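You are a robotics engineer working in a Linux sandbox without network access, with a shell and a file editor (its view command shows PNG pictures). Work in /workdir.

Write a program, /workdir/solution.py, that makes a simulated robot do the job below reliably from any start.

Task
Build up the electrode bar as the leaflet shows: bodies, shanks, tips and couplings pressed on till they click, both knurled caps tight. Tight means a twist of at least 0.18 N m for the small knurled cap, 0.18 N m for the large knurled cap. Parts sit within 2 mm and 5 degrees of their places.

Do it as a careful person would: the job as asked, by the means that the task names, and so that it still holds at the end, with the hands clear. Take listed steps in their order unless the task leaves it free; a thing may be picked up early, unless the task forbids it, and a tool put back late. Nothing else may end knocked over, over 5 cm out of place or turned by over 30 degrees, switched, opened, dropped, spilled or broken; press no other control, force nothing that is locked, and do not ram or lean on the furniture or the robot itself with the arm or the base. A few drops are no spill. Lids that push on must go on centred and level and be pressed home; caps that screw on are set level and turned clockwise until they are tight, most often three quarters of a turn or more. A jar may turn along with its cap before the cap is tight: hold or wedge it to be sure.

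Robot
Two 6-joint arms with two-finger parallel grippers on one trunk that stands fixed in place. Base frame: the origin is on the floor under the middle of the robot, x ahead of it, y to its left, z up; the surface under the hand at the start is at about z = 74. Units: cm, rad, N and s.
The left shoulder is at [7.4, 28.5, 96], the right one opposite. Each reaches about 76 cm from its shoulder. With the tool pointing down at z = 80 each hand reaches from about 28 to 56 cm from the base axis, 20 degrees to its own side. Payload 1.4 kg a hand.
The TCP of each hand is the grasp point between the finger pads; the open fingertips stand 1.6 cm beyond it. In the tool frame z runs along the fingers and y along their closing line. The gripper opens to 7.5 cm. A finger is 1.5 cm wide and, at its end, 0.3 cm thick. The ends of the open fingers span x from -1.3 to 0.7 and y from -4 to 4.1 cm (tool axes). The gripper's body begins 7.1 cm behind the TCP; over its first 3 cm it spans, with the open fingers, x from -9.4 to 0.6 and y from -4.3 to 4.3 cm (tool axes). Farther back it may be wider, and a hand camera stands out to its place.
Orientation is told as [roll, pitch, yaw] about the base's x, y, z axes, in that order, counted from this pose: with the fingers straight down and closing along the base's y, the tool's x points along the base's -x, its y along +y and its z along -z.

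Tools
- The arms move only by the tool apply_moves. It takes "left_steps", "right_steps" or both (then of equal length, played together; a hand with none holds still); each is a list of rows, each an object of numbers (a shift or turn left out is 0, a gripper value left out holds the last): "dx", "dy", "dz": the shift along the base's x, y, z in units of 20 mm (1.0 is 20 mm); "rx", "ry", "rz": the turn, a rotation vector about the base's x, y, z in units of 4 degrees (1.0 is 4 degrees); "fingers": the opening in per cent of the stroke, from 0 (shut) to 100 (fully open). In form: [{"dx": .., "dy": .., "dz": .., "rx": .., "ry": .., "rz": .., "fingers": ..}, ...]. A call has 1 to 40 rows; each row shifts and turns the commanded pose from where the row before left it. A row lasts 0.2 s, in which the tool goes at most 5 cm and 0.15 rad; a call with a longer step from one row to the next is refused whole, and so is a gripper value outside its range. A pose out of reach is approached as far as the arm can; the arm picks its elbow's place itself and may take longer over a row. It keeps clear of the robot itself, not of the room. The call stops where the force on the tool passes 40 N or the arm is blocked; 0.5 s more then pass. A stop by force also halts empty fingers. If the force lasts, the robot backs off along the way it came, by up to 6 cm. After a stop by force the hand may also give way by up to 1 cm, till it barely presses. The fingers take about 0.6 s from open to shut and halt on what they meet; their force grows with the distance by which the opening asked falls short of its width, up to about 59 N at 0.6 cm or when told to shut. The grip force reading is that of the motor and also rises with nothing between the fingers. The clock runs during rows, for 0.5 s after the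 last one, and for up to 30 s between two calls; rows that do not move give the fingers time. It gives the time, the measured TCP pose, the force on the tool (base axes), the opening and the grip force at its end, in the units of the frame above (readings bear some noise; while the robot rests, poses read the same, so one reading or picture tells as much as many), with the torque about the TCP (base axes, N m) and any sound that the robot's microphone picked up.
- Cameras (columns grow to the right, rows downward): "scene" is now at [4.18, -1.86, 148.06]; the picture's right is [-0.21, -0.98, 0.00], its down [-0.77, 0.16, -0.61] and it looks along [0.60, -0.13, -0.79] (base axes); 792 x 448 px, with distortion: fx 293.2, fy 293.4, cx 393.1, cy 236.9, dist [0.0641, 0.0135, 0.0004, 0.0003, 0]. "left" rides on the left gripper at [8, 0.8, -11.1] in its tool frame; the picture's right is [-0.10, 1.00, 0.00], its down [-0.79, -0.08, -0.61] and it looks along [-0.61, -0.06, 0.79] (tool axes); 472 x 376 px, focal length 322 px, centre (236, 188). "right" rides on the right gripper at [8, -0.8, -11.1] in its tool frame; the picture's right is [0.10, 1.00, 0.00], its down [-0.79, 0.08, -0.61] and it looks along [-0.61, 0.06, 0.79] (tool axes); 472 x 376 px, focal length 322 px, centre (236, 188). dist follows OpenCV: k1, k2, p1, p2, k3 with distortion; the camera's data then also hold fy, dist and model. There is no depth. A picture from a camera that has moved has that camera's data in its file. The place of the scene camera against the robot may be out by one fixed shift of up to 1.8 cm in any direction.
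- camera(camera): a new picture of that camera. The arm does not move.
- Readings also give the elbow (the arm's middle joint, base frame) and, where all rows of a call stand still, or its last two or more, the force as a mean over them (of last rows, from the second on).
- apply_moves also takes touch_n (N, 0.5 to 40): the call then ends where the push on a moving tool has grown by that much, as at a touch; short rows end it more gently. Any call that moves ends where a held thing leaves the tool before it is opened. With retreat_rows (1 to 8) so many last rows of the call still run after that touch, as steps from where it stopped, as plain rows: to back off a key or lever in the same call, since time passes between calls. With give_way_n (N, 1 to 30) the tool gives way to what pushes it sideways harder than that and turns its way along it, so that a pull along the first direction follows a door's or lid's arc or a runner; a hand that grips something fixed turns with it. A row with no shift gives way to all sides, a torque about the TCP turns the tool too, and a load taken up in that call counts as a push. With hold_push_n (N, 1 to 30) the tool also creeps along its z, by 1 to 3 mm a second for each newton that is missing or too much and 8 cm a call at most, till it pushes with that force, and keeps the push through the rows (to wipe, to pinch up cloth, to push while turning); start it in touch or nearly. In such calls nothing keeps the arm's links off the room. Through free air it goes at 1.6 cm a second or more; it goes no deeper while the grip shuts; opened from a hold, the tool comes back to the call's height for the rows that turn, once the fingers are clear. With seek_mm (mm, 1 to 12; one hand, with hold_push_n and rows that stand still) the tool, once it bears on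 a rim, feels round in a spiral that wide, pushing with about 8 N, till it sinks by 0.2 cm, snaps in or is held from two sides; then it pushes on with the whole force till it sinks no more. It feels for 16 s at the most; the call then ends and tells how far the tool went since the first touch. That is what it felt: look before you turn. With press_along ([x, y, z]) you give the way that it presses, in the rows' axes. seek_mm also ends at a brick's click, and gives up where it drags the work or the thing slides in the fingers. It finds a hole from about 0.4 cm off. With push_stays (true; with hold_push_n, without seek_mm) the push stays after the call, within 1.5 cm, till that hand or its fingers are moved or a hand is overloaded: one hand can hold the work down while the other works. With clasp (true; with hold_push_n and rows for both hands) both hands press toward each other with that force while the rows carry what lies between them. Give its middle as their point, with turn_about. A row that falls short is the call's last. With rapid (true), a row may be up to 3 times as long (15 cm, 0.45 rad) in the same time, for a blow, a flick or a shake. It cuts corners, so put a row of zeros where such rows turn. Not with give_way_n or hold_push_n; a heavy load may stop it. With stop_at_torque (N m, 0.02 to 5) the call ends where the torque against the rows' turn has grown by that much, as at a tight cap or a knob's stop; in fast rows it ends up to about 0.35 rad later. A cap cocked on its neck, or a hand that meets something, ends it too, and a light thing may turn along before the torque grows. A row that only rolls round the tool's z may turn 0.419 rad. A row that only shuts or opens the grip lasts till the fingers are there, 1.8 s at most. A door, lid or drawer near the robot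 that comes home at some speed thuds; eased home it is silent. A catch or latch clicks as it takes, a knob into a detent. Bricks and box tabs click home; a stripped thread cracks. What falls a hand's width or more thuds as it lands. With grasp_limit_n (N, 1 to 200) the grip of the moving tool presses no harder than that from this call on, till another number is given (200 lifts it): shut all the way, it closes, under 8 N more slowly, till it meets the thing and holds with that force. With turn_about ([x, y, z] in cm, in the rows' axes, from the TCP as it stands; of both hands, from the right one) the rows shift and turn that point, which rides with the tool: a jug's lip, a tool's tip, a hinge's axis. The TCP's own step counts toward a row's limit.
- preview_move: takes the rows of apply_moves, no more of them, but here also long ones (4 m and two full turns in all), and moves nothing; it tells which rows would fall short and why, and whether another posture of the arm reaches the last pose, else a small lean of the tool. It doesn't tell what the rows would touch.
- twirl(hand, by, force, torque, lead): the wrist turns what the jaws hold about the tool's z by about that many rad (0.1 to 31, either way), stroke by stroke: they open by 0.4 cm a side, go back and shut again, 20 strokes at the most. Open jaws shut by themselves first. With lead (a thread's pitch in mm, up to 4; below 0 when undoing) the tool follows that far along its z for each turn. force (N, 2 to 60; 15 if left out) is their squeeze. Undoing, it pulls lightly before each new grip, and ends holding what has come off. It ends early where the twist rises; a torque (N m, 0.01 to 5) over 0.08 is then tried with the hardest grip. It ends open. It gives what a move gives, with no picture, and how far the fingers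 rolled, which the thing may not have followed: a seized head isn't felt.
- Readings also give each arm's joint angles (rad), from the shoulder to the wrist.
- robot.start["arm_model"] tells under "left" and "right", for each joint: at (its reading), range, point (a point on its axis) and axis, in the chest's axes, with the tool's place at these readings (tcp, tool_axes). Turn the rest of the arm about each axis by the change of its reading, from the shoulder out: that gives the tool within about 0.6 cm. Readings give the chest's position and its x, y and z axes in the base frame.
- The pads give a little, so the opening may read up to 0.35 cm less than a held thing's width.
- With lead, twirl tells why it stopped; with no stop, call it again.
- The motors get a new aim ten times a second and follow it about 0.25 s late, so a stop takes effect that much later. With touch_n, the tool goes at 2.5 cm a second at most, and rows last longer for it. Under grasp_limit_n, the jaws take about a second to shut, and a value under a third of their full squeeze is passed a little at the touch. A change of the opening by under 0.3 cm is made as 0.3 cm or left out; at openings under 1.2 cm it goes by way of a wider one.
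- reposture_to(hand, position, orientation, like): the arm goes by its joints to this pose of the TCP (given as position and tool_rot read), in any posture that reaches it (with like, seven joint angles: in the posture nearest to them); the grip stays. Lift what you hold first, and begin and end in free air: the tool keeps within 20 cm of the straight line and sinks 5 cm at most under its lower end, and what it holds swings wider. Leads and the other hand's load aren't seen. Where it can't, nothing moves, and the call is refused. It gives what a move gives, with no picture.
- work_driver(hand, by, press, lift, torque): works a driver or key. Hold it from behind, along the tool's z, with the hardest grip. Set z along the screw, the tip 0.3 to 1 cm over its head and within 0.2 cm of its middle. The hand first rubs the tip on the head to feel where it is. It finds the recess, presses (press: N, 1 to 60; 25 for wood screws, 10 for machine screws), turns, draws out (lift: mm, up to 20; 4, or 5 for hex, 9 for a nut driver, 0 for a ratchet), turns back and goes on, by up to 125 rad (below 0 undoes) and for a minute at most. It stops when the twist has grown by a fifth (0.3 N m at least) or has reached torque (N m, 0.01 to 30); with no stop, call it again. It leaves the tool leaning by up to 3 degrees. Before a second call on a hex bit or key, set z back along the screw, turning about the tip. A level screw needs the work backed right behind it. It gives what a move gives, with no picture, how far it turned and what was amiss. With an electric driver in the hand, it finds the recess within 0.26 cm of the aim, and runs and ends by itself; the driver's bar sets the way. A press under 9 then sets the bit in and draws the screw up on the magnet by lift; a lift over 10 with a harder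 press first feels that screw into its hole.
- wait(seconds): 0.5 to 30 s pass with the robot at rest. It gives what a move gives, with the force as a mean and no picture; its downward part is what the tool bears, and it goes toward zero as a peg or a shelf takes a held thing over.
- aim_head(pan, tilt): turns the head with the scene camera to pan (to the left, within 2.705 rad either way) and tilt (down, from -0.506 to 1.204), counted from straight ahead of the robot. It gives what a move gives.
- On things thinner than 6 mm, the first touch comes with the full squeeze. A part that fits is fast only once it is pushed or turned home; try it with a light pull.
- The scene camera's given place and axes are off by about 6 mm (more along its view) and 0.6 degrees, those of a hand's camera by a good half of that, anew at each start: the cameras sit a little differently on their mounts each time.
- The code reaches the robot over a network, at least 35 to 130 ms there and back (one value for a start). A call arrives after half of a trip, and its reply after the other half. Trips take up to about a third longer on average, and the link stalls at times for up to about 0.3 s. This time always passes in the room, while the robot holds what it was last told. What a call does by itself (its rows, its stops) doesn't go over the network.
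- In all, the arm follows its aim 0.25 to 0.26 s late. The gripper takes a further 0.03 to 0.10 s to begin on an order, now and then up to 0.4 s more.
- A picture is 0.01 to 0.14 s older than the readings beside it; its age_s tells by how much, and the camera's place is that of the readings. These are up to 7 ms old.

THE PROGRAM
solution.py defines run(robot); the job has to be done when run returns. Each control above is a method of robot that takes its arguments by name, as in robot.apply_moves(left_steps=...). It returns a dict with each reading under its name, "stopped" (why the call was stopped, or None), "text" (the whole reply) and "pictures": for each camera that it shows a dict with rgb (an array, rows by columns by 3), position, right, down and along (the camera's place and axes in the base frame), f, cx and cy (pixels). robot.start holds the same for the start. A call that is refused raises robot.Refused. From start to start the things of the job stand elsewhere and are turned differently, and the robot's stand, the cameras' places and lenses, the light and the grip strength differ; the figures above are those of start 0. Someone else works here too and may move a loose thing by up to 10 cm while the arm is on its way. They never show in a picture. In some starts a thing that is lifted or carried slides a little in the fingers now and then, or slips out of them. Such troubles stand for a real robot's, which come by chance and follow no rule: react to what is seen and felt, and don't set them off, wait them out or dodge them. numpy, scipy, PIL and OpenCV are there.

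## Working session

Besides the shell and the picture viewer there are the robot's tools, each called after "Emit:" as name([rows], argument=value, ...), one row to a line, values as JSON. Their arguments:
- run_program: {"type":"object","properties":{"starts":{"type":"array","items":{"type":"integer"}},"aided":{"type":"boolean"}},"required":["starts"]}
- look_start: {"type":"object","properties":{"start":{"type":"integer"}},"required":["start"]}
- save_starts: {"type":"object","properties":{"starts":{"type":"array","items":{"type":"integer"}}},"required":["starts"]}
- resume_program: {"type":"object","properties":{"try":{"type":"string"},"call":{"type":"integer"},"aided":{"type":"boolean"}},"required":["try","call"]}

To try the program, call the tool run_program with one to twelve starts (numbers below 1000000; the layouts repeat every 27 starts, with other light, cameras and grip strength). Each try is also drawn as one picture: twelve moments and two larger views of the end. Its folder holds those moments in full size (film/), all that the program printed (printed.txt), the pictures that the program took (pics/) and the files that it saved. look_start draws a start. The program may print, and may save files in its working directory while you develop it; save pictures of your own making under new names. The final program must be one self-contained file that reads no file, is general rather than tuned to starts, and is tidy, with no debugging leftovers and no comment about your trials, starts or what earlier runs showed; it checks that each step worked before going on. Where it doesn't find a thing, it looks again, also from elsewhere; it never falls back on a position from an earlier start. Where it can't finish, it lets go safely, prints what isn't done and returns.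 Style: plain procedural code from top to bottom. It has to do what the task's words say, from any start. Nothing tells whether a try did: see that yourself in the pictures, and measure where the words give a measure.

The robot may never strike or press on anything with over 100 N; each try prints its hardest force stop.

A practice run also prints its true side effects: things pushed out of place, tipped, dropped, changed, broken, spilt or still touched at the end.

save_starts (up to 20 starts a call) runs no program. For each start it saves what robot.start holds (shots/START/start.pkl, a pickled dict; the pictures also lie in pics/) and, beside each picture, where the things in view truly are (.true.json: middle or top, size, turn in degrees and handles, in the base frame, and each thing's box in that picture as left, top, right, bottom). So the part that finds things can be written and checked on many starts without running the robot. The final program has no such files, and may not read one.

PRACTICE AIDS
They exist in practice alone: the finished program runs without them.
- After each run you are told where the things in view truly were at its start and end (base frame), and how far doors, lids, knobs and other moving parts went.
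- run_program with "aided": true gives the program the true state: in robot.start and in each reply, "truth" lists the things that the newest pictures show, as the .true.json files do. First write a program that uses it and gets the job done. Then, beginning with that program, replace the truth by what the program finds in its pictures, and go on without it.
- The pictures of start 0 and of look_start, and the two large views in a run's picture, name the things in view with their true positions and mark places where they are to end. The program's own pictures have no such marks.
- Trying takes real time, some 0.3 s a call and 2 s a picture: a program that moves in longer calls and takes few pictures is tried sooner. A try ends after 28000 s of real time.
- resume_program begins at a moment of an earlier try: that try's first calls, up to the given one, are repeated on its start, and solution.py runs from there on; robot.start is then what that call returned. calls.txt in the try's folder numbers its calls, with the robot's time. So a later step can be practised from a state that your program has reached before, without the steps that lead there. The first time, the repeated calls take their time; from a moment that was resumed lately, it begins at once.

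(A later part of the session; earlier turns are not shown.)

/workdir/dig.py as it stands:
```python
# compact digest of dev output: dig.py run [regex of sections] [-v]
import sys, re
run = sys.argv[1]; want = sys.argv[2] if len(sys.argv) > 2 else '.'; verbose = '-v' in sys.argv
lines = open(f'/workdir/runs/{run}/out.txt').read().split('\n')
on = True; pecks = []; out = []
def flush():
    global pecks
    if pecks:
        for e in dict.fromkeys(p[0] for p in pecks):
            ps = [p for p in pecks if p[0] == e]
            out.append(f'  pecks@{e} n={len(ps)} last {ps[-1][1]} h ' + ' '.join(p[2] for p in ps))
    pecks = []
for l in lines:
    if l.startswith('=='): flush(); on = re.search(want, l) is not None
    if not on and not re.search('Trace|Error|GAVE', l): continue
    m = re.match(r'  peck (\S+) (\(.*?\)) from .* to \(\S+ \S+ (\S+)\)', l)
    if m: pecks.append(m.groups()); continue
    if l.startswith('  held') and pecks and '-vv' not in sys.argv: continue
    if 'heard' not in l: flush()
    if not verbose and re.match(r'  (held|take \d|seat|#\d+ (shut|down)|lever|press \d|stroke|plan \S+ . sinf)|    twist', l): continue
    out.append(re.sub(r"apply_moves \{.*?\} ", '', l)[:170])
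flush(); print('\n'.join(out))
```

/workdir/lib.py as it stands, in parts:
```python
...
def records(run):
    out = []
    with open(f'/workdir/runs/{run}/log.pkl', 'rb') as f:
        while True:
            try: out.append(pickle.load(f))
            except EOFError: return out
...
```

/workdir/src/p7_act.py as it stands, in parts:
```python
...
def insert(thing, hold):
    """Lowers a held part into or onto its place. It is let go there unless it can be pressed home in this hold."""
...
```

```bash
cd /workdir; cat src/p3_things.py
```

```text
# ---------------------------------------------------------------------------------------------- things

def turned_shape(colour, *pieces, dip=0.0):
    """A turned part. Each piece is a convex run of (height, radius) from the end that goes in first. Lying, its top may dip."""
    angles = np.arange(20) * np.pi / 10
    ring = np.stack([np.cos(angles), np.sin(angles), 0 * angles], -1) * 1.008
    radius = max(r for piece in pieces for _, r in piece)
    length = max(z for piece in pieces for z, _ in piece)
    lying = [(about(2, yaw) @ about(1, np.pi / 2 + dip), radius - dip / 3) for yaw in np.radians(np.arange(0, 360, 15))]
    return dict(colour=colour, radius=radius, length=length, middle=np.array([0, 0, length / 2]), extent=length,
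                pieces=[np.vstack([ring * r + z * UP for z, r in piece]) for piece in pieces],
                drums=np.array([(piece[0][0], piece[-1][0], max(r for _, r in piece)) for piece in pieces]),
                rests=[(np.eye(3), length / 2)] + lying)


def block_shape(colour, size, tilt, yaws):
    half = np.array(size) / 2
    corners = box_corners(-half, half)
    height = -(corners @ about(1, tilt).T)[:, 2].min()
    return dict(colour=colour, half=half, middle=np.zeros(3), extent=max(size), pieces=[corners],
                rests=[(about(2, yaw) @ about(1, tilt), height) for yaw in np.radians(yaws)])


def drum(low, high, radius):
    return [(low, radius - 0.05), (low + 0.05, radius), (high - 0.05, radius), (high, radius - 0.05)]


def body(r):
    return turned_shape('copper', drum(0, 1.6, 0.78), drum(1.6, 3.58, r), drum(3.58, 4.36, r - 0.35))


def pin(r):
    collar, point = [(1.6, r + 0.35), (1.84, r + 0.35)], [(1.84, r), (3.5, r), (4.17, 0.35 * r)]
    return turned_shape('ceramic', drum(0, 1.6, r), collar, point, dip=0.2)


def cap(r):
    return turned_shape('copper', [(0, r), (2.55, r), (2.8, r - 0.2)])


def shank(length):
    return turned_shape('copper', drum(0, 1.6, 0.78), drum(1.6, length - 1.05, 1.07), drum(length - 1.05, length, 0.7))


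def coupling(colour):
    sleeve = [(1.35, 0.9), (1.43, 0.98), (3.4, 0.98), (3.55, 0.83)]
    return turned_shape(colour, drum(0, 1.35, 0.5), sleeve, drum(3.55, 3.98, 0.51), [(3.98, 0.5), (4.03, 0.55), (4.64, 0.55), (4.74, 0.45)])


TIP = turned_shape('copper', [(0, 0.97), (1.6, 0.97), (1.85, 0.9), (2.14, 0.57), (2.28, 0.2)])
SHAPES = {'leaflet': block_shape('white', (0.3, 42.4, 30), 0.52, np.arange(-30, 31, 3)),
          'white holder': block_shape('white', (11.2, 12, 2.6), 0, np.arange(0, 180, 6)),
          'black holder': block_shape('dark', (10.4, 17, 2.8), 0, np.arange(0, 180, 6)),
          'small body': body(1.28), 'large body': body(1.67),
          'small bush': turned_shape('yellow', drum(0, 2.8, 0.68)), 'large bush': turned_shape('yellow', drum(0, 2.8, 0.88)),
          'small pin': pin(0.295), 'large pin': pin(0.49), 'small cap': cap(1.27), 'large cap': cap(1.67),
          'long tube': turned_shape('beige', drum(0, 7.8, 0.35)), 'short tube': turned_shape('beige', drum(0, 5.8, 0.35)),
          'long shank': shank(7.56), 'short shank': shank(5.56), 'first tip': TIP, 'second tip': TIP,
          'blue coupling': coupling('blue'), 'red coupling': coupling('red')}
HOLDERS = ('white holder', 'black holder')
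FURNITURE = ('leaflet', *HOLDERS)
TUBE_HOLES = {'long tube': (-2.8, -6.0), 'short tube': (-2.8, 0.0)}
TUBE_FOOT, HOLDER_TOP = 0.6, 2.8

# The leaflet's order. For each part: its hole, the height of its foot on the bar, how far above
# that it meets what it goes into or over, and how it is fastened.
STEPS = {'small body': ('SMALL', 2.6, (1.6,), 'press'), 'large body': ('LARGE', 2.6, (1.6,), 'press'),
         'small bush': ('SMALL', 5.2, (1.8,), None), 'large bush': ('LARGE', 5.2, (1.8,), None),
         'small pin': ('SMALL', 6.4, (1.6,), None), 'large pin': ('LARGE', 6.4, (1.6,), None),
         'small cap': ('SMALL', 6.7, (3.9, 1.6), 'screw'), 'large cap': ('LARGE', 6.7, (3.9, 1.6), 'screw'),
         'long tube': ('LONG', 1.3, (2.9, 1.3), None), 'short tube': ('SHORT', 1.3, (2.9, 1.3), None),
         'long shank': ('LONG', 2.6, (6.5, 1.6), 'press'), 'short shank': ('SHORT', 2.6, (4.5, 1.6), 'press'),
         'first tip': ('LONG', 9.2, (0.98,), 'press'), 'second tip': ('SHORT', 7.2, (0.98,), 'press'),
         'blue coupling': ('IN', 2.85, (1.35,), 'press'), 'red coupling': ('OUT', 2.85, (1.35,), 'press')}

THINGS = {}     # for each thing: its shape, its pose and its state (lost, loose, held, set, stuck or mounted)


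def holder_of(thing):
    return next((hand for hand, arm in ARM.items() if arm['held'] == thing['name']), None)


def middle_of(thing):
    return thing['pos'] + thing['rot'] @ thing['middle']


def placed(thing, middle, rot, sunk=0.0):
    """A copy of the thing at another pose. So much of its lower end is sunk out of sight."""
    return dict(thing, pos=middle - rot @ thing['middle'], rot=rot, sunk=sunk)


def end_for_end(thing):
    return placed(thing, middle_of(thing), thing['rot'] @ about(0, np.pi))


def pieces_of(thing):
    floor = [-np.inf, -np.inf, thing['sunk'] or -np.inf]
    return [thing['pos'] + np.maximum(piece, floor) @ thing['rot'].T for piece in thing['pieces']]


def stands(thing):
    """Whether the thing is one that stands on the bench rather than lies."""
    return not thing['name'].endswith(('body', 'tube', 'shank', 'coupling'))


def weight_of(thing):
    low, high, radius = thing['drums'].T
    return np.pi * radius ** 2 @ (high - low) * (0.065 if thing['colour'] == 'copper' else 0.02)


def seat_of(name, bar=None):
    """A copy of the part at its place on the bar."""
    hole, height, entries, _ = STEPS[name]
    pos, rot = compose(bar or WORLD['bar'], np.array([0, HOLES[hole][0], height]), np.eye(3))
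    sunk = entries[0] if name.endswith(('bush', 'pin')) else max(BAR_TOP - height, 0.0)
    return dict(THINGS[name], pos=pos, rot=rot, sunk=sunk, entries=entries)


def bar_pieces():
    pos, rot = WORLD['bar']
    return [pos + box_corners((*-half, 0), (*half, top)) @ rot.T for half, top in ((BAR_HALF, BAR_TOP), (PLATE_HALF, PLATE_TOP))]


def evidence(view, colour):
    """For each pixel, from -1 to 1: has it this colour? Colours are judged against the bench's."""
    if 'colours' not in view:
        log = np.log(view['image'] + 10)
        tones = np.stack([log[..., 0] - log[..., 1], log[..., 2] - log[..., 1], log[..., 1]], -1)
        grey = np.median(tones[arm_mask(view) > 0], axis=0)
        bench = (tones[..., 0] < grey[0] - 0.14) & (np.abs(tones[..., 1] - grey[1]) < 0.16) & (tones[..., 2] > 4.1)
        u, v, light = np.moveaxis(tones - (np.median(tones[bench], axis=0) if bench.sum() > 2000 else [-0.24, 0, 4.85]), -1, 0)
        size, hue = np.hypot(u, v), np.degrees(np.arctan2(v, u))

        def tint(low, high, least):
            return np.minimum(np.minimum(hue - low, high - hue) / 5, (size - least) / 0.12)

        neutral = (0.2 - np.hypot(np.maximum(u - 0.25, 0), v)) / 0.08
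        olive = np.minimum(tint(-66, -30, 0.18), (0.7 - size) / 0.1)
        brass = np.minimum(tint(-75, -25, 0.33), 0.4)
        white = np.minimum(neutral, np.minimum((u - 0.12) / 0.06, (light + 0.2) / 0.25))
        pale = np.where(np.minimum(neutral, u - 0.12) > 0, light, -1.0).astype(np.float32)
        narrow = pale - cv2.morphologyEx(pale, cv2.MORPH_OPEN, np.ones((29, 29), np.uint8))
        dark = np.minimum(neutral, np.minimum((2.5 * u - light - 0.65) / 0.2, (-0.12 - light) / 0.12))
        thin = cv2.morphologyEx(light.astype(np.float32), cv2.MORPH_BLACKHAT, cv2.getStructuringElement(cv2.MORPH_ELLIPSE, (17, 17)))
        thin = np.minimum(neutral + 0.5, (thin - np.maximum(0.4 * cv2.dilate(thin, np.ones((5, 5))), 0.2)) / 0.15)
        holder = THINGS['black holder']
        on_dark = grown(paint(np.zeros(u.shape, np.uint8), view, bar_pieces() + pieces_of(holder) * (holder['state'] != 'lost')), 3)
        view['colours'] = dict(
            ceramic=np.where(on_dark, thin, np.maximum(thin, dark)),
            beige=np.minimum(np.minimum(neutral, (u - 0.12) / 0.06), np.minimum((narrow - 0.2) / 0.15, (light + 0.6) / 0.25)),
            copper=np.max([tint(-54, -14, 0.36), olive, np.minimum(white, np.minimum((light - 0.4) / 0.1, 0.4))], axis=0),
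            yellow=tint(-90, -54, 0.36), red=np.maximum(tint(-18, 12, 0.6), brass), blue=np.maximum(tint(70, 140, 0.22), brass),
            dark=dark, white=white,
            bench=np.min([0.14 - u, 0.14 - np.abs(v), light + 1.0], axis=0) / 0.05)
    return np.clip(view['colours'][colour], -1, 1).astype(np.float32)


def block_boxes():
    """The bar and the holders: each one's pose, and its lowest and highest corner."""
    holders = [(box['pos'], box['rot'], -box['half'], box['half']) for box in map(THINGS.get, HOLDERS) if box['state'] != 'lost']
    return [(*WORLD['bar'], np.r_[-BAR_HALF, 0], np.r_[BAR_HALF, BAR_TOP]), *holders]


def behind_blocks(points, eye):
    """Which points the bar or a holder hides."""
    return np.any([hidden_by_box((points - pos) @ rot, (eye - pos) @ rot, low, high) for pos, rot, low, high in block_boxes()], axis=0)


def ground_under(point):
    """The height of the bench, or of the block that stands there."""
    return TABLE + max(np.all(np.abs((point - pos) @ rot)[:2] < high[:2]) * (high - low)[2] for pos, rot, low, high in block_boxes())


def clutter(view, thing):
    """The pixels where the thing can't be told from what else is known, and those where parts or blocks may hide it."""
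    alike, parts, blocks = arm_mask(view), *np.zeros((2, *view['image'].shape[:2]), np.uint8)
    bar, plate = bar_pieces()
    paint(alike if thing['colour'] == 'copper' else blocks, view, [bar])
    if thing['colour'] == 'dark':
        alike |= paint(np.zeros_like(blocks), view, [plate]) & ~blocks
    for known in THINGS.values():
        if known['name'] != thing['name'] and known['state'] != 'lost':
            same = known['colour'] in (thing['colour'], 'white' if thing['colour'] in ('dark', 'beige') else '') or known['name'] == 'leaflet'
            paint(alike if same else blocks if known['name'] in HOLDERS else parts, view, pieces_of(known))
    return grown(alike, 2), grown(parts, 1), grown(blocks, 1)


def outline(view, thing):
    """Points along the thing's outline in a picture, their pixels and their outward normals."""
    hulls = []
    for piece in pieces_of(thing):
        corners = piece[cv2.convexHull(project(view, piece).astype(np.float32), returnPoints=False).ravel()]
        pixels = project(view, corners)
        sides = np.roll(pixels, -1, 0) - pixels
        hulls.append((corners, pixels, unit(sides[:, ::-1] * [1, -1]), np.r_[0, np.cumsum(np.linalg.norm(sides, axis=1))]))
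    spacing = max(2.0, sum(hull[3][-1] for hull in hulls) / 200)
    found = []
    for corners, _, normals, run in hulls:
        where = np.interp(np.arange(spacing / 2, run[-1], spacing), run, np.arange(len(run)))
        side = where.astype(int)
        points = corners[side] + (where % 1)[:, None] * (np.roll(corners, -1, 0) - corners)[side]
        pixels = project(view, points)
        beyond = pixels + 1.2 * normals[side]
        free = np.all([((beyond[:, None] - hull[1]) * hull[2]).sum(2).max(1) > 0 for hull in hulls], axis=0)
        found.append((points[free], pixels[free], normals[side][free]))
    return [np.concatenate(column) for column in zip(*found)]


def refine(thing, view, prior, reaches=(0.6, 0.4, 0.25, 0.15, 0.15), mask=None):
    """Moves a copy of the thing till its outline fits. It gets the share of edges that agree, and that was in view."""
    thing, start = dict(thing, fit=0.0, seen=0.0), thing
    if not in_picture(view, middle_of(thing), thing['extent'] / 2):
        return thing
    image = 20 * evidence(view, thing['colour'])[..., None]
    if mask is None:
        alike, parts, blocks = clutter(view, thing)
        mask = alike | parts | blocks * bool(thing['colour'] not in ('ceramic', 'beige') and middle_of(thing)[2] < TABLE + HOLDER_TOP)
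    grain = max(0.08, thing['extent'] / 60)
    for reach in reaches:
        middle = middle_of(thing)
        points, pixels, normals = outline(view, thing)
        seen = unmasked(mask, pixels) & ('half' in thing or ~behind_blocks(points, view['pos']))
        if seen.sum() < 8:
            return dict(start, fit=0.0, seen=0.0)
        scale = max(1.0, grain * view['f'] / np.linalg.norm(middle - view['pos']))
        shifts, strengths = find_edges(image, pixels[seen], normals[seen], round(scale * reach / 0.08), -np.ones((seen.sum(), 1)))
        slopes = edge_slopes(view, points[seen], normals[seen], middle)
        step, information, fit = robust_step(slopes / scale, shifts / scale, strengths, reach / 0.08, prior, change_of(start, thing))
        thing = dict(changed(thing, step), fit=fit, seen=seen.mean(), information=information)
    return thing


def sharpen(thing, view, prior, start, mask):
    """Fits a thing that is nearly right to the picture's plain edges, which are finer than those of its colour."""
    for reach in (4, 3, 2, 2):
        points, pixels, normals = outline(view, thing)
        seen = unmasked(mask, pixels) & ~behind_blocks(points, view['pos'])
        if seen.sum() < 8:
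            return dict(thing, fit=0.0, seen=0.0)
        shifts, strengths = find_edges(view['image'], pixels[seen], normals[seen], reach, np.zeros((seen.sum(), 3)))
        slopes = edge_slopes(view, points[seen], normals[seen], middle_of(thing))
        step, _, fit = robust_step(slopes, shifts, strengths, reach, prior, change_of(start, thing))
        thing = dict(changed(thing, step), fit=fit, seen=seen.mean())
    return thing


def change_of(thing, moved):
    return np.r_[middle_of(moved) - middle_of(thing), turn_vector(moved['rot'] @ thing['rot'].T)]


def changed(thing, step):
    return placed(thing, middle_of(thing) + step[:3], turn(step[3:]) @ thing['rot'], thing['sunk'])


def in_picture(view, point, radius=0.0):
    depth = (point - view['pos']) @ view['rot'][:, 2]
    return depth > 5 and (np.abs(project(view, point) - view['centre']) < view['centre'] + radius * view['f'] / depth).all()


def resting_prior(thing, height, aside=2.0):
    """How freely a thing at rest may differ from its guessed pose, given how well its height and its place are known."""
    tilt = 0.005 if thing['rot'][2, 2] > 0.8 and not thing['sunk'] else height / 4
    return spread(aside, aside, height, tilt, tilt, 0.15 * aside)


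def weighed(view, thing):
    """The evidence for the thing, without what else is known."""
    alike, parts, blocks = clutter(view, thing)
    image = evidence(view, thing['colour'])
    return np.where(parts | blocks, np.maximum(image, 0), image) * (alike == 0)


def in_reach(points, distance):
    return (points[..., 0] > 22) & (np.hypot(points[..., 0] - 6, np.abs(points[..., 1]) - 30) < distance)


def seeds(view, image, thing, fallen):
    """The places on the bench where patches of the picture could be the thing. If it has fallen, it may be on a block."""
    patches = cv2.morphologyEx((image > 0.45).astype(np.uint8), cv2.MORPH_CLOSE, np.ones((3, 3), np.uint8))
    _, labels, stats, _ = cv2.connectedComponentsWithStats(patches)
    depth = cv2.blur(patches.astype(np.float32), (2 * int(thing['extent']) + 3,) * 2)
    grounds = [TABLE] + [TABLE + (high - low)[2] for *_, low, high in block_boxes() if fallen]
    for label, ground in product(np.flatnonzero(stats[:, 4] > 12)[1:], grounds):
        rows, columns = np.nonzero(labels == label)
        weights = depth[rows, columns] ** 4
        place = at_height(view, np.array([columns @ weights, rows @ weights]) / weights.sum(), ground + thing['rests'][-1][1])
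        area = stats[label, 4] * (np.linalg.norm(place - view['pos']) / view['f']) ** 2
        if 0.03 < area / thing['extent'] ** 2 < 8 and in_reach(place, 90 if 'half' in thing else 74) and ground in (TABLE, ground_under(place)):
            yield place, ground


def best_rests(thing, seed, ground, views, images):
    """The thing in those unlike resting poses near a seed in which it covers most evidence. That area is their merit."""
    cell = max(0.2, thing['extent'] / 30)
    shift, half = 14, int(0.65 * thing['extent'] / cell) + 6
    grid = np.stack(np.meshgrid(*[np.arange(-half - shift, half + shift + 1) * cell] * 2, [0.0]), -1)[:, :, 0] + seed
    maps = []
    for view, image in zip(views, images):
        if in_picture(view, seed):
            pixels = project(view, grid)
            maps.append((view, sample(image, pixels) * unmasked(np.zeros(image.shape), pixels)))
    maps = sorted(maps, key=lambda pair: -np.abs(pair[1][half:-half, half:-half]).sum())[:3]
    options = [dict(thing, merit=0.0, fit=None)]
    for rot, height in thing['rests'] if maps else ():
        usual = (rot[2, 2] > 0.8) == stands(thing) and 'tube' not in thing['name']
        if not (usual or thing['upset']):
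            continue
        guess, score = placed(thing, np.r_[seed[:2], ground + height], rot), 0
        for view, flat in maps:
            stencil, down = np.zeros((8 * half + 4,) * 2, np.uint8), view['pos'][2] - seed[2]
            for piece in pieces_of(guess):
                cast = view['pos'] + (piece - view['pos']) * down / np.maximum(view['pos'][2] - piece[:, 2:], 1) - seed
                cv2.fillConvexPoly(stencil, cv2.convexHull(np.rint(32 * (cast[:, :2] / cell + half) + 12).astype(np.int32)), 255, shift=3)
            stencil = cv2.resize(stencil, None, fx=0.25, fy=0.25, interpolation=cv2.INTER_AREA).astype(np.float32) / 255
            cover = cv2.matchTemplate(flat, stencil, cv2.TM_CCORR)
            score = score + (0.9 * cv2.dilate(cover, np.ones((3, 3))) + 0.1 * cover) * cell ** 2 * down / np.linalg.norm(view['pos'] - seed) / len(maps)
        score *= 1 if usual else 0.7
        row, column = np.unravel_index(np.argmax(score), score.shape)
        options.append(dict(guess, merit=score[row, column], fit=None, pos=guess['pos'] + cell * np.array([column - shift, row - shift, 0])))
    best = []
    for option in sorted(options, key=lambda option: -option['merit']):
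        alike = [np.linalg.norm(middle_of(option) - middle_of(other)) < 1.5 and abs(option['rot'][:, 2] @ other['rot'][:, 2]) > 0.8 for other in best]
        if not best or option['merit'] > 0.7 * best[0]['merit'] and not any(alike):
            best.append(option)
    return best[:4]


def facing(thing, view):
    """From 1 where the camera looks straight at a part's top, to -1 where it looks at its foot."""
    return unit(view['pos'] - middle_of(thing)) @ thing['rot'][:, 2]


def wrong_end(thing, view):
    """Whether a picture shows a fallen cap's mouth, which is deep red inside, where its top should be, or the reverse."""
    if not (thing['upset'] and 'cap' in thing['name'] and abs(facing(thing, view)) > 0.65):
        return False
    top = facing(thing, view) > 0
    ring = carried(thing['pos'], thing['rot'], 0.55 * thing['pieces'][0][:20] + top * thing['length'] * UP)
    red, green, _ = np.log(sample(view['image'], project(view, ring)[None])[0] + 10).T
    return np.median(red - green) > 0.68 if top else np.median(red - green) < 0.55


def fuse(thing, views, height):
    """Fits a thing at rest in each picture, and weighs the results."""
    matrix, vector, fits = resting_prior(thing, height), np.zeros(6), [(0.0, 1e-3)]
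    for view in views:
        found = refine(thing, view, resting_prior(thing, min(height, 0.15)))
        fits.append((found['fit'] * (1 - 0.5 * wrong_end(found, view)), found['seen']))
        if found['fit'] > 0.45 and found['seen'] > 0.3:
            ray = np.r_[middle_of(found) - view['pos'], 0, 0, 0]
            noise = np.diag([(0.006 * np.linalg.norm(ray)) ** 2] * 3 + [0.01 ** 2] * 3) + np.outer(ray, ray) * 0.06 ** 2
            weight = np.linalg.inv(np.linalg.inv(found['information'] + spread(9, 9, 9, 2, 2, 2)) + noise)
            matrix, vector = matrix + weight, vector + weight @ change_of(thing, found)
    fit, seen = np.transpose(fits)
    return dict(changed(thing, np.linalg.solve(matrix, vector)), fit=fit @ seen ** 2 / (seen @ seen), seen=seen.max())


def near_blocks(points):
    """Whether any of these points is over or beside the bar's plate or a holder."""
    areas = [(WORLD['bar'], PLATE_HALF)] + [((THINGS[name]['pos'], THINGS[name]['rot']), THINGS[name]['half'][:2]) for name in HOLDERS]
    return any((np.abs(((points - pos) @ rot)[..., :2]) < half + 0.8).all(-1).any() for (pos, rot), half in areas)


def settle(thing, views):
    """Refines a thing that was just found. It may stand or lie on a block, and lie either way round."""
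    along = thing['pos'] + np.outer(np.linspace(0, 2, 5), thing['rot'] @ thing['middle'])
    guesses, height = [thing], 0.05
    if 'drums' in thing and not thing['sunk'] and near_blocks(along):
        foot = np.vstack(pieces_of(thing))[:, 2].min() - TABLE
        guesses += [dict(thing, pos=thing['pos'] + (level - foot) * UP) for level in (0, PLATE_TOP) if abs(level - foot) > 0.2]
        height = 0.3
    found = dict(max((fuse(guess, views, height) for guess in guesses), key=lambda guess: guess['fit']), lead=1.0)
    if abs(thing['rot'][2, 2]) < 0.5 and thing['colour'] in ('copper', 'ceramic', 'red', 'blue') or thing['upset'] and 'cap' in thing['name']:
        back = fuse(end_for_end(found), views, height)
        found = dict(back if back['fit'] > found['fit'] else found, lead=abs(back['fit'] - found['fit']))
    return found


def in_holder(tubes):
    """The tubes in their holes of the black holder, which may stand either way round."""
    holder = THINGS['black holder']
    for tube, way in product(tubes, (1, -1) if holder['state'] != 'lost' else ()):
        foot = np.r_[holder['pos'][:2] + way * holder['rot'][:2, :2] @ TUBE_HOLES[tube['name']], TABLE + TUBE_FOOT]
        yield dict(tube, pos=foot, rot=np.eye(3), sunk=HOLDER_TOP - TUBE_FOOT, merit=50.0, fit=None)


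def standing(pins, views, images):
    """The pins at the places where most pictures show a thin, dark upright."""
    votes = weights = 0
    for view, image in zip(views, images):
        image = cv2.dilate(image, np.ones((3, 3)))
        for level in np.arange(0.9, 4.2, 0.6):
            places = bench_grid(TABLE + level, 0.3)
            vote = laid_out(view, image, places) * (np.linalg.norm(places - view['pos'], axis=-1) < 50)
            votes, weights = votes + vote, weights + np.abs(vote)
    votes = cv2.blur(votes / (weights + 6), (2, 2)) * in_reach(places, 74)
    ring = cv2.circle(np.zeros((11, 11), np.uint8), (5, 5), 5, 1)
    votes -= 0.7 * cv2.dilate(votes, ring)
    for _ in range(6):
        best = np.unravel_index(np.argmax(votes), votes.shape)
        for pin, foot in product(pins, (0, PLATE_TOP) if near_blocks(places[best]) else (0,)):
            yield dict(pin, pos=np.r_[places[best][:2], TABLE + foot], rot=np.eye(3), sunk=0.0, merit=5 * votes[best], fit=None)
        votes[np.linalg.norm(places - places[best], axis=-1) < 2] = -1


def search(names, views):
    """Looks for lost things in these pictures, the plainest first."""
    for colour in dict.fromkeys(THINGS[name]['colour'] for name in names):
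        guesses = {}
        while lost := [THINGS[name] for name in names if THINGS[name]['state'] == 'lost' and THINGS[name]['colour'] == colour]:
            images = [weighed(view, lost[0]) for view in views]
            fallen = any(thing['upset'] for thing in lost)
            for guess in in_holder(lost) if colour == 'beige' else standing(lost, views, images) if colour == 'ceramic' else ():
                guesses.setdefault((guess['name'], 0, *guess['pos']), guess)
            for place, ground in [seed for view, image in zip(views, images) for seed in seeds(view, image, lost[0], fallen)]:
                for thing in lost:
                    if all(np.linalg.norm(place - key[2:]) > 1.8 for key in guesses if key[0] == thing['name']):
                        for rank, guess in enumerate(best_rests(thing, place, ground, views, images)):
                            guesses[(thing['name'], rank, *place)] = guess
            while guesses:
                key = max(guesses, key=lambda key: guesses[key]['merit'])
                found = guesses[key]
                if found['merit'] <= 0.2 or found['fit'] is not None:
                    break
                found = settle(found, views)
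                misses = sum(np.linalg.norm(place - middle_of(found)) < 2.5 for place in found['misses'])
                merit = found['merit'] * found['fit'] ** 2 * 0.4 ** misses
                guesses[key] = dict(found, merit=merit * (found['fit'] > 0.5 and found['seen'] > 0.4))
            if not guesses or found['merit'] <= 0.2:
                break
            THINGS[found['name']].update(found, state='loose', examined=False)
            guesses = {key: guess for key, guess in guesses.items() if key[0] != found['name']
                       and np.linalg.norm(middle_of(guess) - middle_of(found)) > (guess['extent'] + found['extent']) / 2 + 1}
```

```bash
cd /workdir; cat dev_x1.py; cat build.sh; python3 - <<'E'
import sys; sys.path.insert(0,'/workdir')
from lib import *
for run,ii in (('047_start62',(825,826,835)),('048_start57',(837,))):
    R=records(run)
    for i in ii: print(run,i,[l for l in R[i][2]['text'].split('\n') if 'reach' in l or 'joint angles' in l])
E
```

```text
def save(tag):
    import pickle
    pickle.dump((WORLD['robot'].n, {k: v for k, v in WORLD.items() if k not in ('robot', 'heights')}, ARM, THINGS), open(f"state_{tag.replace(' ', '_')}.pkl", 'wb')); open('saved.txt', 'a').write(f"{tag} {WORLD['robot'].n}\n")
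def load(robot, path):
    import pickle
    n, w, a, t = pickle.load(open(path, 'rb')); WORLD.update(w, robot=robot); ARM.update(upgraded(a)); THINGS.update(t); robot.n = n; open('base.txt', 'w').write(str(n))
    for name, thing in THINGS.items(): thing.update(SHAPES[name]); thing.setdefault('misses', []); thing.setdefault('presses', 0); thing.setdefault('misfits', 0); thing.setdefault('turned', 0.0); thing.setdefault('examined', False)
    for name in STEPS:
        if THINGS[name]['state'] in ('mounted', 'set'): THINGS[name].update(seat_of(name))
    WORLD.setdefault('clicks', 0); WORLD.setdefault('popped', False); WORLD.setdefault('failed', []); WORLD.setdefault('sweeps', 0); note(robot.start); map_bench()
def fmt(v): return '(' + ' '.join(('%.2f' % x if abs(x) < 9.9 else '%.1f' % x) for x in np.ravel(v)) + ')'
def show(hand, tag, target=None):
    p, r = pose(hand); a = ARM[hand]
    print(f"  #{WORLD['robot'].n}", tag, fmt(p) if target is None else 'err ' + fmt(p - target[0]) + ' %.1fdeg' % np.degrees(np.linalg.norm(turn_vector(r @ target[1].T))), 'gap', a['gap'])
def true_of(name):
    w = name.split()
    return [t for t in WORLD['robot'].truth or [] if t['name'].split()[-1] == w[-1] and (w[-1] == 'tip' or t['name'].split()[0] == w[0])]
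def off_truth(thing):
    c = true_of(thing['name']); m = middle_of(thing)
    if not c: return ''
    u = min(c, key=lambda u: np.linalg.norm(u['centre'] - m))
    return 'T[%s t%.0f/%d]' % (' '.join('%.2f' % x for x in m - u['centre']), np.degrees(angle_between(thing['rot'][:, 2], UP)), u['tilt'])
def snap(view, thing, half=4.0, size=240):
    import os
    os.makedirs('snap', exist_ok=True)
    m = middle_of(thing); c = project(view, m); r = max(half, .7 * thing['extent']) * view['f'] / np.linalg.norm(m - view['pos']); k = size / (2 * r)
    M = np.array([[-k, 0, size / 2 + k * c[0]], [0, -k, size / 2 + k * c[1]]])
    im = cv2.warpAffine(np.clip(view['image'], 0, 255).astype(np.uint8), M, (size, size), flags=cv2.INTER_CUBIC)
    for p in outline(view, thing)[1]: cv2.circle(im, tuple(int(round(x)) for x in M @ np.r_[p, 1]), 0, (255, 0, 255), 1)
    cv2.imwrite('snap/%04d.png' % WORLD['robot'].n, im[..., ::-1])
    import pickle
    pickle.dump(({k: v for k, v in view.items() if k not in ('image', 'colours')}, {k: v for k, v in WORLD.items() if k not in ('robot', 'heights')}, ARM, THINGS, thing, WORLD['robot'].truth), open('snap/%04d.pkl' % WORLD['robot'].n, 'wb'))
    return '#%d' % WORLD['robot'].n
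def described(leg):
    def d(h): return '%s s%.0f l%.1f c%.1f yaw%.0f' % (h['hand'][0], np.degrees(h['grasp']['slant']), h['grasp']['level'], h['cost'], np.degrees(np.arctan2(-h['tool'][1][1, 0], -h['tool'][1][0, 0])))
    return '%.1f %s -> %s %s' % (leg['cost'], d(leg['pick']), d(leg['drop']), '' if leg['place'] is None else fmt(middle_of(leg['place'])))
def report():
    for h, a in ARM.items(): print(h, len(a['sightings']), fmt(np.degrees(a['offset'])), fmt(np.degrees(turn_vector(a['base'][1])[:2])), fmt(a['mount'][0]))
    print('bar', fmt(WORLD['bar'][0]), fmt(np.degrees(turn_vector(WORLD['bar'][1]))), 'lost', lost_things())
def x_do(names):
    for name in names:
        print('==', name, 't', WORLD['robot'].t)
        mount(THINGS[name])
        save(name)
def force_command(hand, q, F, point, M=np.zeros(3)):
    pos, rot, points, axes = true_chain(hand, q)
    tau = np.cross(axes, point - points) @ np.asarray(F, float) / 100 + axes @ M
    return forward(hand, q + tau / JOINT_STIFFNESS)
def load_at(robot, run, n):
    import pickle
    view, w, a, t, thing, truth = pickle.load(open(f'/workdir/runs/{run}/snap/{n:04d}.pkl', 'rb'))
    WORLD.update(w, robot=robot); ARM.update(upgraded(a)); THINGS.update(t); robot.n = n; open('base.txt', 'w').write(str(n))
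    for name, x in THINGS.items(): x.update(SHAPES[name]); x.setdefault('misses', []); x.setdefault('presses', 0); x.setdefault('misfits', 0); x.setdefault('turned', 0.0); x.setdefault('examined', False)
    WORLD.setdefault('failed', []); WORLD.setdefault('sweeps', 0)
    note(robot.start); map_bench()
def final():
    if 'bar' not in WORLD: return
    view = photograph('scene'); save('end')
    print('== end t', WORLD['robot'].t, 'clicks', WORLD['clicks'])
    for name in STEPS: print('  end', name, off_truth(seat_of(name)))
def upgraded(a):
    for arm in a.values():
        if 'base' not in arm: arm['base'] = (arm['shift'], np.eye(3))
    return a
class Enough(Exception): pass
def limit(robot, calls):
    last, old = robot.n + calls, note
    def counted(reply):
        if WORLD['robot'].n > last: raise Enough()
        return old(reply)
    globals()['note'] = counted
def resume_job(robot, jobs):
    """jobs: (run, state tag or snap number, parts, call limit); the one whose time fits is run"""
    def when(run, tag):
        n = tag if isinstance(tag, int) else int([l for l in open(f'/workdir/runs/{run}/saved.txt') if l.rsplit(' ', 1)[0] == tag][-1].split()[-1])
        return float([l for l in open(f'/workdir/runs/{run}/calls.txt') if l.split()[0] == str(n)][0].split()[1])
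    run, tag, names, calls = min(jobs, key=lambda j: abs(when(*j[:2]) - robot.start['time']))
    print('resuming', run, tag)
    load_at(robot, run, tag) if isinstance(tag, int) else load(robot, f"/workdir/runs/{run}/state_{tag.replace(' ', '_')}.pkl")
    limit(robot, calls); x_do(names)
def square_up(thing):
    u = min(true_of(thing['name']), key=lambda u: np.linalg.norm(u['centre'] - middle_of(thing)))
    if u['tilt'] < 2: return
    take(thing, pressing_hold(thing)); hand = holder_of(thing); station = pose(hand)
    for force in (10, 18): bear_down(hand, station, force)
    ARM[hand]['q'] = readings_for(hand, *station)
    back_away(hand, 2 * grip_drum(thing)[2] + 1.2, 2.0); photograph(hand)
    print('  SQUARED', u['tilt'], off_truth(thing))
#!/bin/bash
# build.sh [devfiles]: with devfiles, the dev harness is appended; without, the lines marked #D are left out
cd /workdir
if [ -n "$1" ]; then cat src/p*.py | sed 's/^def run(robot)/def main(robot)/' > solution.py; cat "$@" harness.py >> solution.py; else cat src/p*.py | grep -v '  #D$' > solution.py; fi
python3 -c "import ast;ast.parse(open('solution.py').read())" && wc -l solution.py; python3 -m pyflakes solution.py 2>/dev/null | head
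047_start62 825 ['left_joint angles: [-0.819, -0.019, 0.0, 1.766, 1.395, 1.609, -0.34]', 'right_joint angles: [1.269, 0.675, 0.0, 1.96, 0.342, 2.197, -1.744]', "right hand out of reach, approached as far as the arm can: row 27 (row 27: the arm would meet the robot's body; short by 0.5 cm and 0.017 rad)"]
047_start62 826 ['left_joint angles: [-0.819, -0.019, 0.0, 1.766, 1.395, 1.609, -0.34]', 'right_joint angles: [1.267, 0.675, 0.0, 1.965, 0.337, 2.197, -1.747]', "right hand out of reach, approached as far as the arm can: row 1 (row 1: the arm would meet the robot's body; short by 0.6 cm and 0.035 rad)"]
047_start62 835 ['left_joint angles: [-0.819, -0.019, 0.0, 1.766, 1.395, 1.609, -0.34]', 'right_joint angles: [1.269, 0.677, 0.0, 1.965, 0.337, 2.196, -1.752]', "right hand out of reach, approached as far as the arm can: row 1 (row 1: the arm would meet the robot's body; short by 1.3 cm and 0.035 rad)"]
048_start57 837 ['left_joint angles: [-0.908, -0.04, 0.0, 1.733, 1.344, 1.513, -0.387]', 'right_joint angles: [0.77, 1.171, 0.0, 1.047, 1.536, 1.892, -0.19]', 'right hand out of reach, approached as far as the arm can: row 1 (row 1: joint 4 at its end (1 is at the shoulder); short by 0.5 cm and 0.0 rad)']
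```

```bash
cd /workdir; python3 - <<'E'
import sys; sys.path.insert(0,'/workdir')
from lib import *
for run in ('048_start57','048_start86'):
    R=records(run)
    print(run,[(i,r.get('heard')) for i,(n,k,r) in enumerate(R) if r.get('heard')])
R=records('048_start57')
print(R[979][2]['text'])
E
python3 dig.py 048_start86 'second tip' | tail -22 | cut -c1-200
```

```text
048_start57 [(148, 'snap'), (192, 'snap'), (824, 'snap'), (897, 'snap'), (949, 'pop'), (968, 'snap'), (1049, 'snap'), (1064, 'snap'), (1150, 'snap'), (1232, 'snap')]
048_start86 [(113, 'snap'), (168, 'snap'), (740, 'snap'), (863, 'snap'), (900, 'snap'), (947, 'pop'), (948, 'snap'), (960, 'pop'), (963, 'snap, snap'), (1041, 'snap'), (1126, 'snap')]
time: 1591.5
left_position: [48.04, -4.52, 83.97]
left_tool_rot: [-0.15, 0.059, 0.697]
left_force: [-18.3, 16.3, 8.9]
left_moment: [-1.86, -3.26, 0.19]
left_finger_gap: 3.6
left_grasp_force: 11.0
left_joint angles: [0.579, 1.333, 0.0, 0.265, 1.415, 1.471, 1.286]
left_elbow: [29.09, 14.8, 102.2]
right_position: [20.38, -46.43, 99.97]
right_tool_rot: [0.007, 0.063, -0.496]
right_force: [-0.7, -0.5, 0.3]
right_moment: [0.01, 0.04, 0.02]
right_finger_gap: 3.26
right_grasp_force: 0.1
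right_joint angles: [-0.785, 0.012, 0.0, 1.749, 1.443, 1.583, -0.288]
right_elbow: [7.61, -31.62, 122.4]
left joints allow a turn about the tool's z of: [0.0, -0.524]
chest position: [-0.08, 0.02, 96.0]
chest axes: [[1.0, 0.0, 0.0008], [0.0, 1.0, -0.0004], [-0.0008, 0.0004, 1.0]]
head pan, tilt: [-0.101, 0.977]
stops so far: 5, the hardest at 92 N
stopped in row 2 (left hand): the force on the tool passed its limit at 92 N (the readings are from after the stop); the commanded pose is now the measured one
left 4 (-0.05 1.01 -0.19 0.41 -0.28 -2.65) (0.19 -0.63) (8.59 0.77 -11.3)
right 4 (-0.18 1.05 0.02 -0.28 -1.99 2.44) (-0.08 -0.71) (7.80 -0.61 -11.0)
bar (48.0 8.88 74.0) (0.00 0.00 -0.13) lost []
== second tip t 1461.6
  examine (35.1 6.34 75.1) fit 0.95 seen 1.00 lead 1.00 T[-0.16 -0.06 0.03 t0/0] #908
  plan 0.6 l s20 l1.5 c0.1 yaw49 -> l s20 l1.5 c0.5 yaw-20 
  pecks@0.98 n=3 last (0.07 -0.30) h 1.07 0.99 0.71
  in (-0.17 0.28 0.71) F (0.10 -0.10 10.0)
   !! #947 t=1527.4 ['heard: pop', 'stopped in row 4 (left hand): the arm was blocked; the commanded pose is now the measured one']
   !! #948 t=1528.5 ['heard: snap']
  left T[-0.17 0.08 -0.58 t0/11]
  TROUBLE the second tip didn't click 951
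  over (0.75 0.76 0.64 0.71 0.83 0.42) 1.00 (0.04 0.05 -0.00) T[-0.17 0.08 -0.58 t0/11] #952
  resync l (-0.87 3.55 -10.6 7.34 -2.48 -0.86) (-0.87 3.53 -10.5 7.28 -2.48 -0.87) bend 27 954
  over (0.48 0.52 0.35 0.46 0.21 0.17) 1.00 (0.02 0.04 -0.01) T[-0.17 0.08 -0.58 t0/11] #957
   !! #960 t=1541.8 ['heard: pop']
   !! #963 t=1548.5 ['heard: snap, snap']
  left T[-0.07 -0.12 -0.08 t0/1]
```

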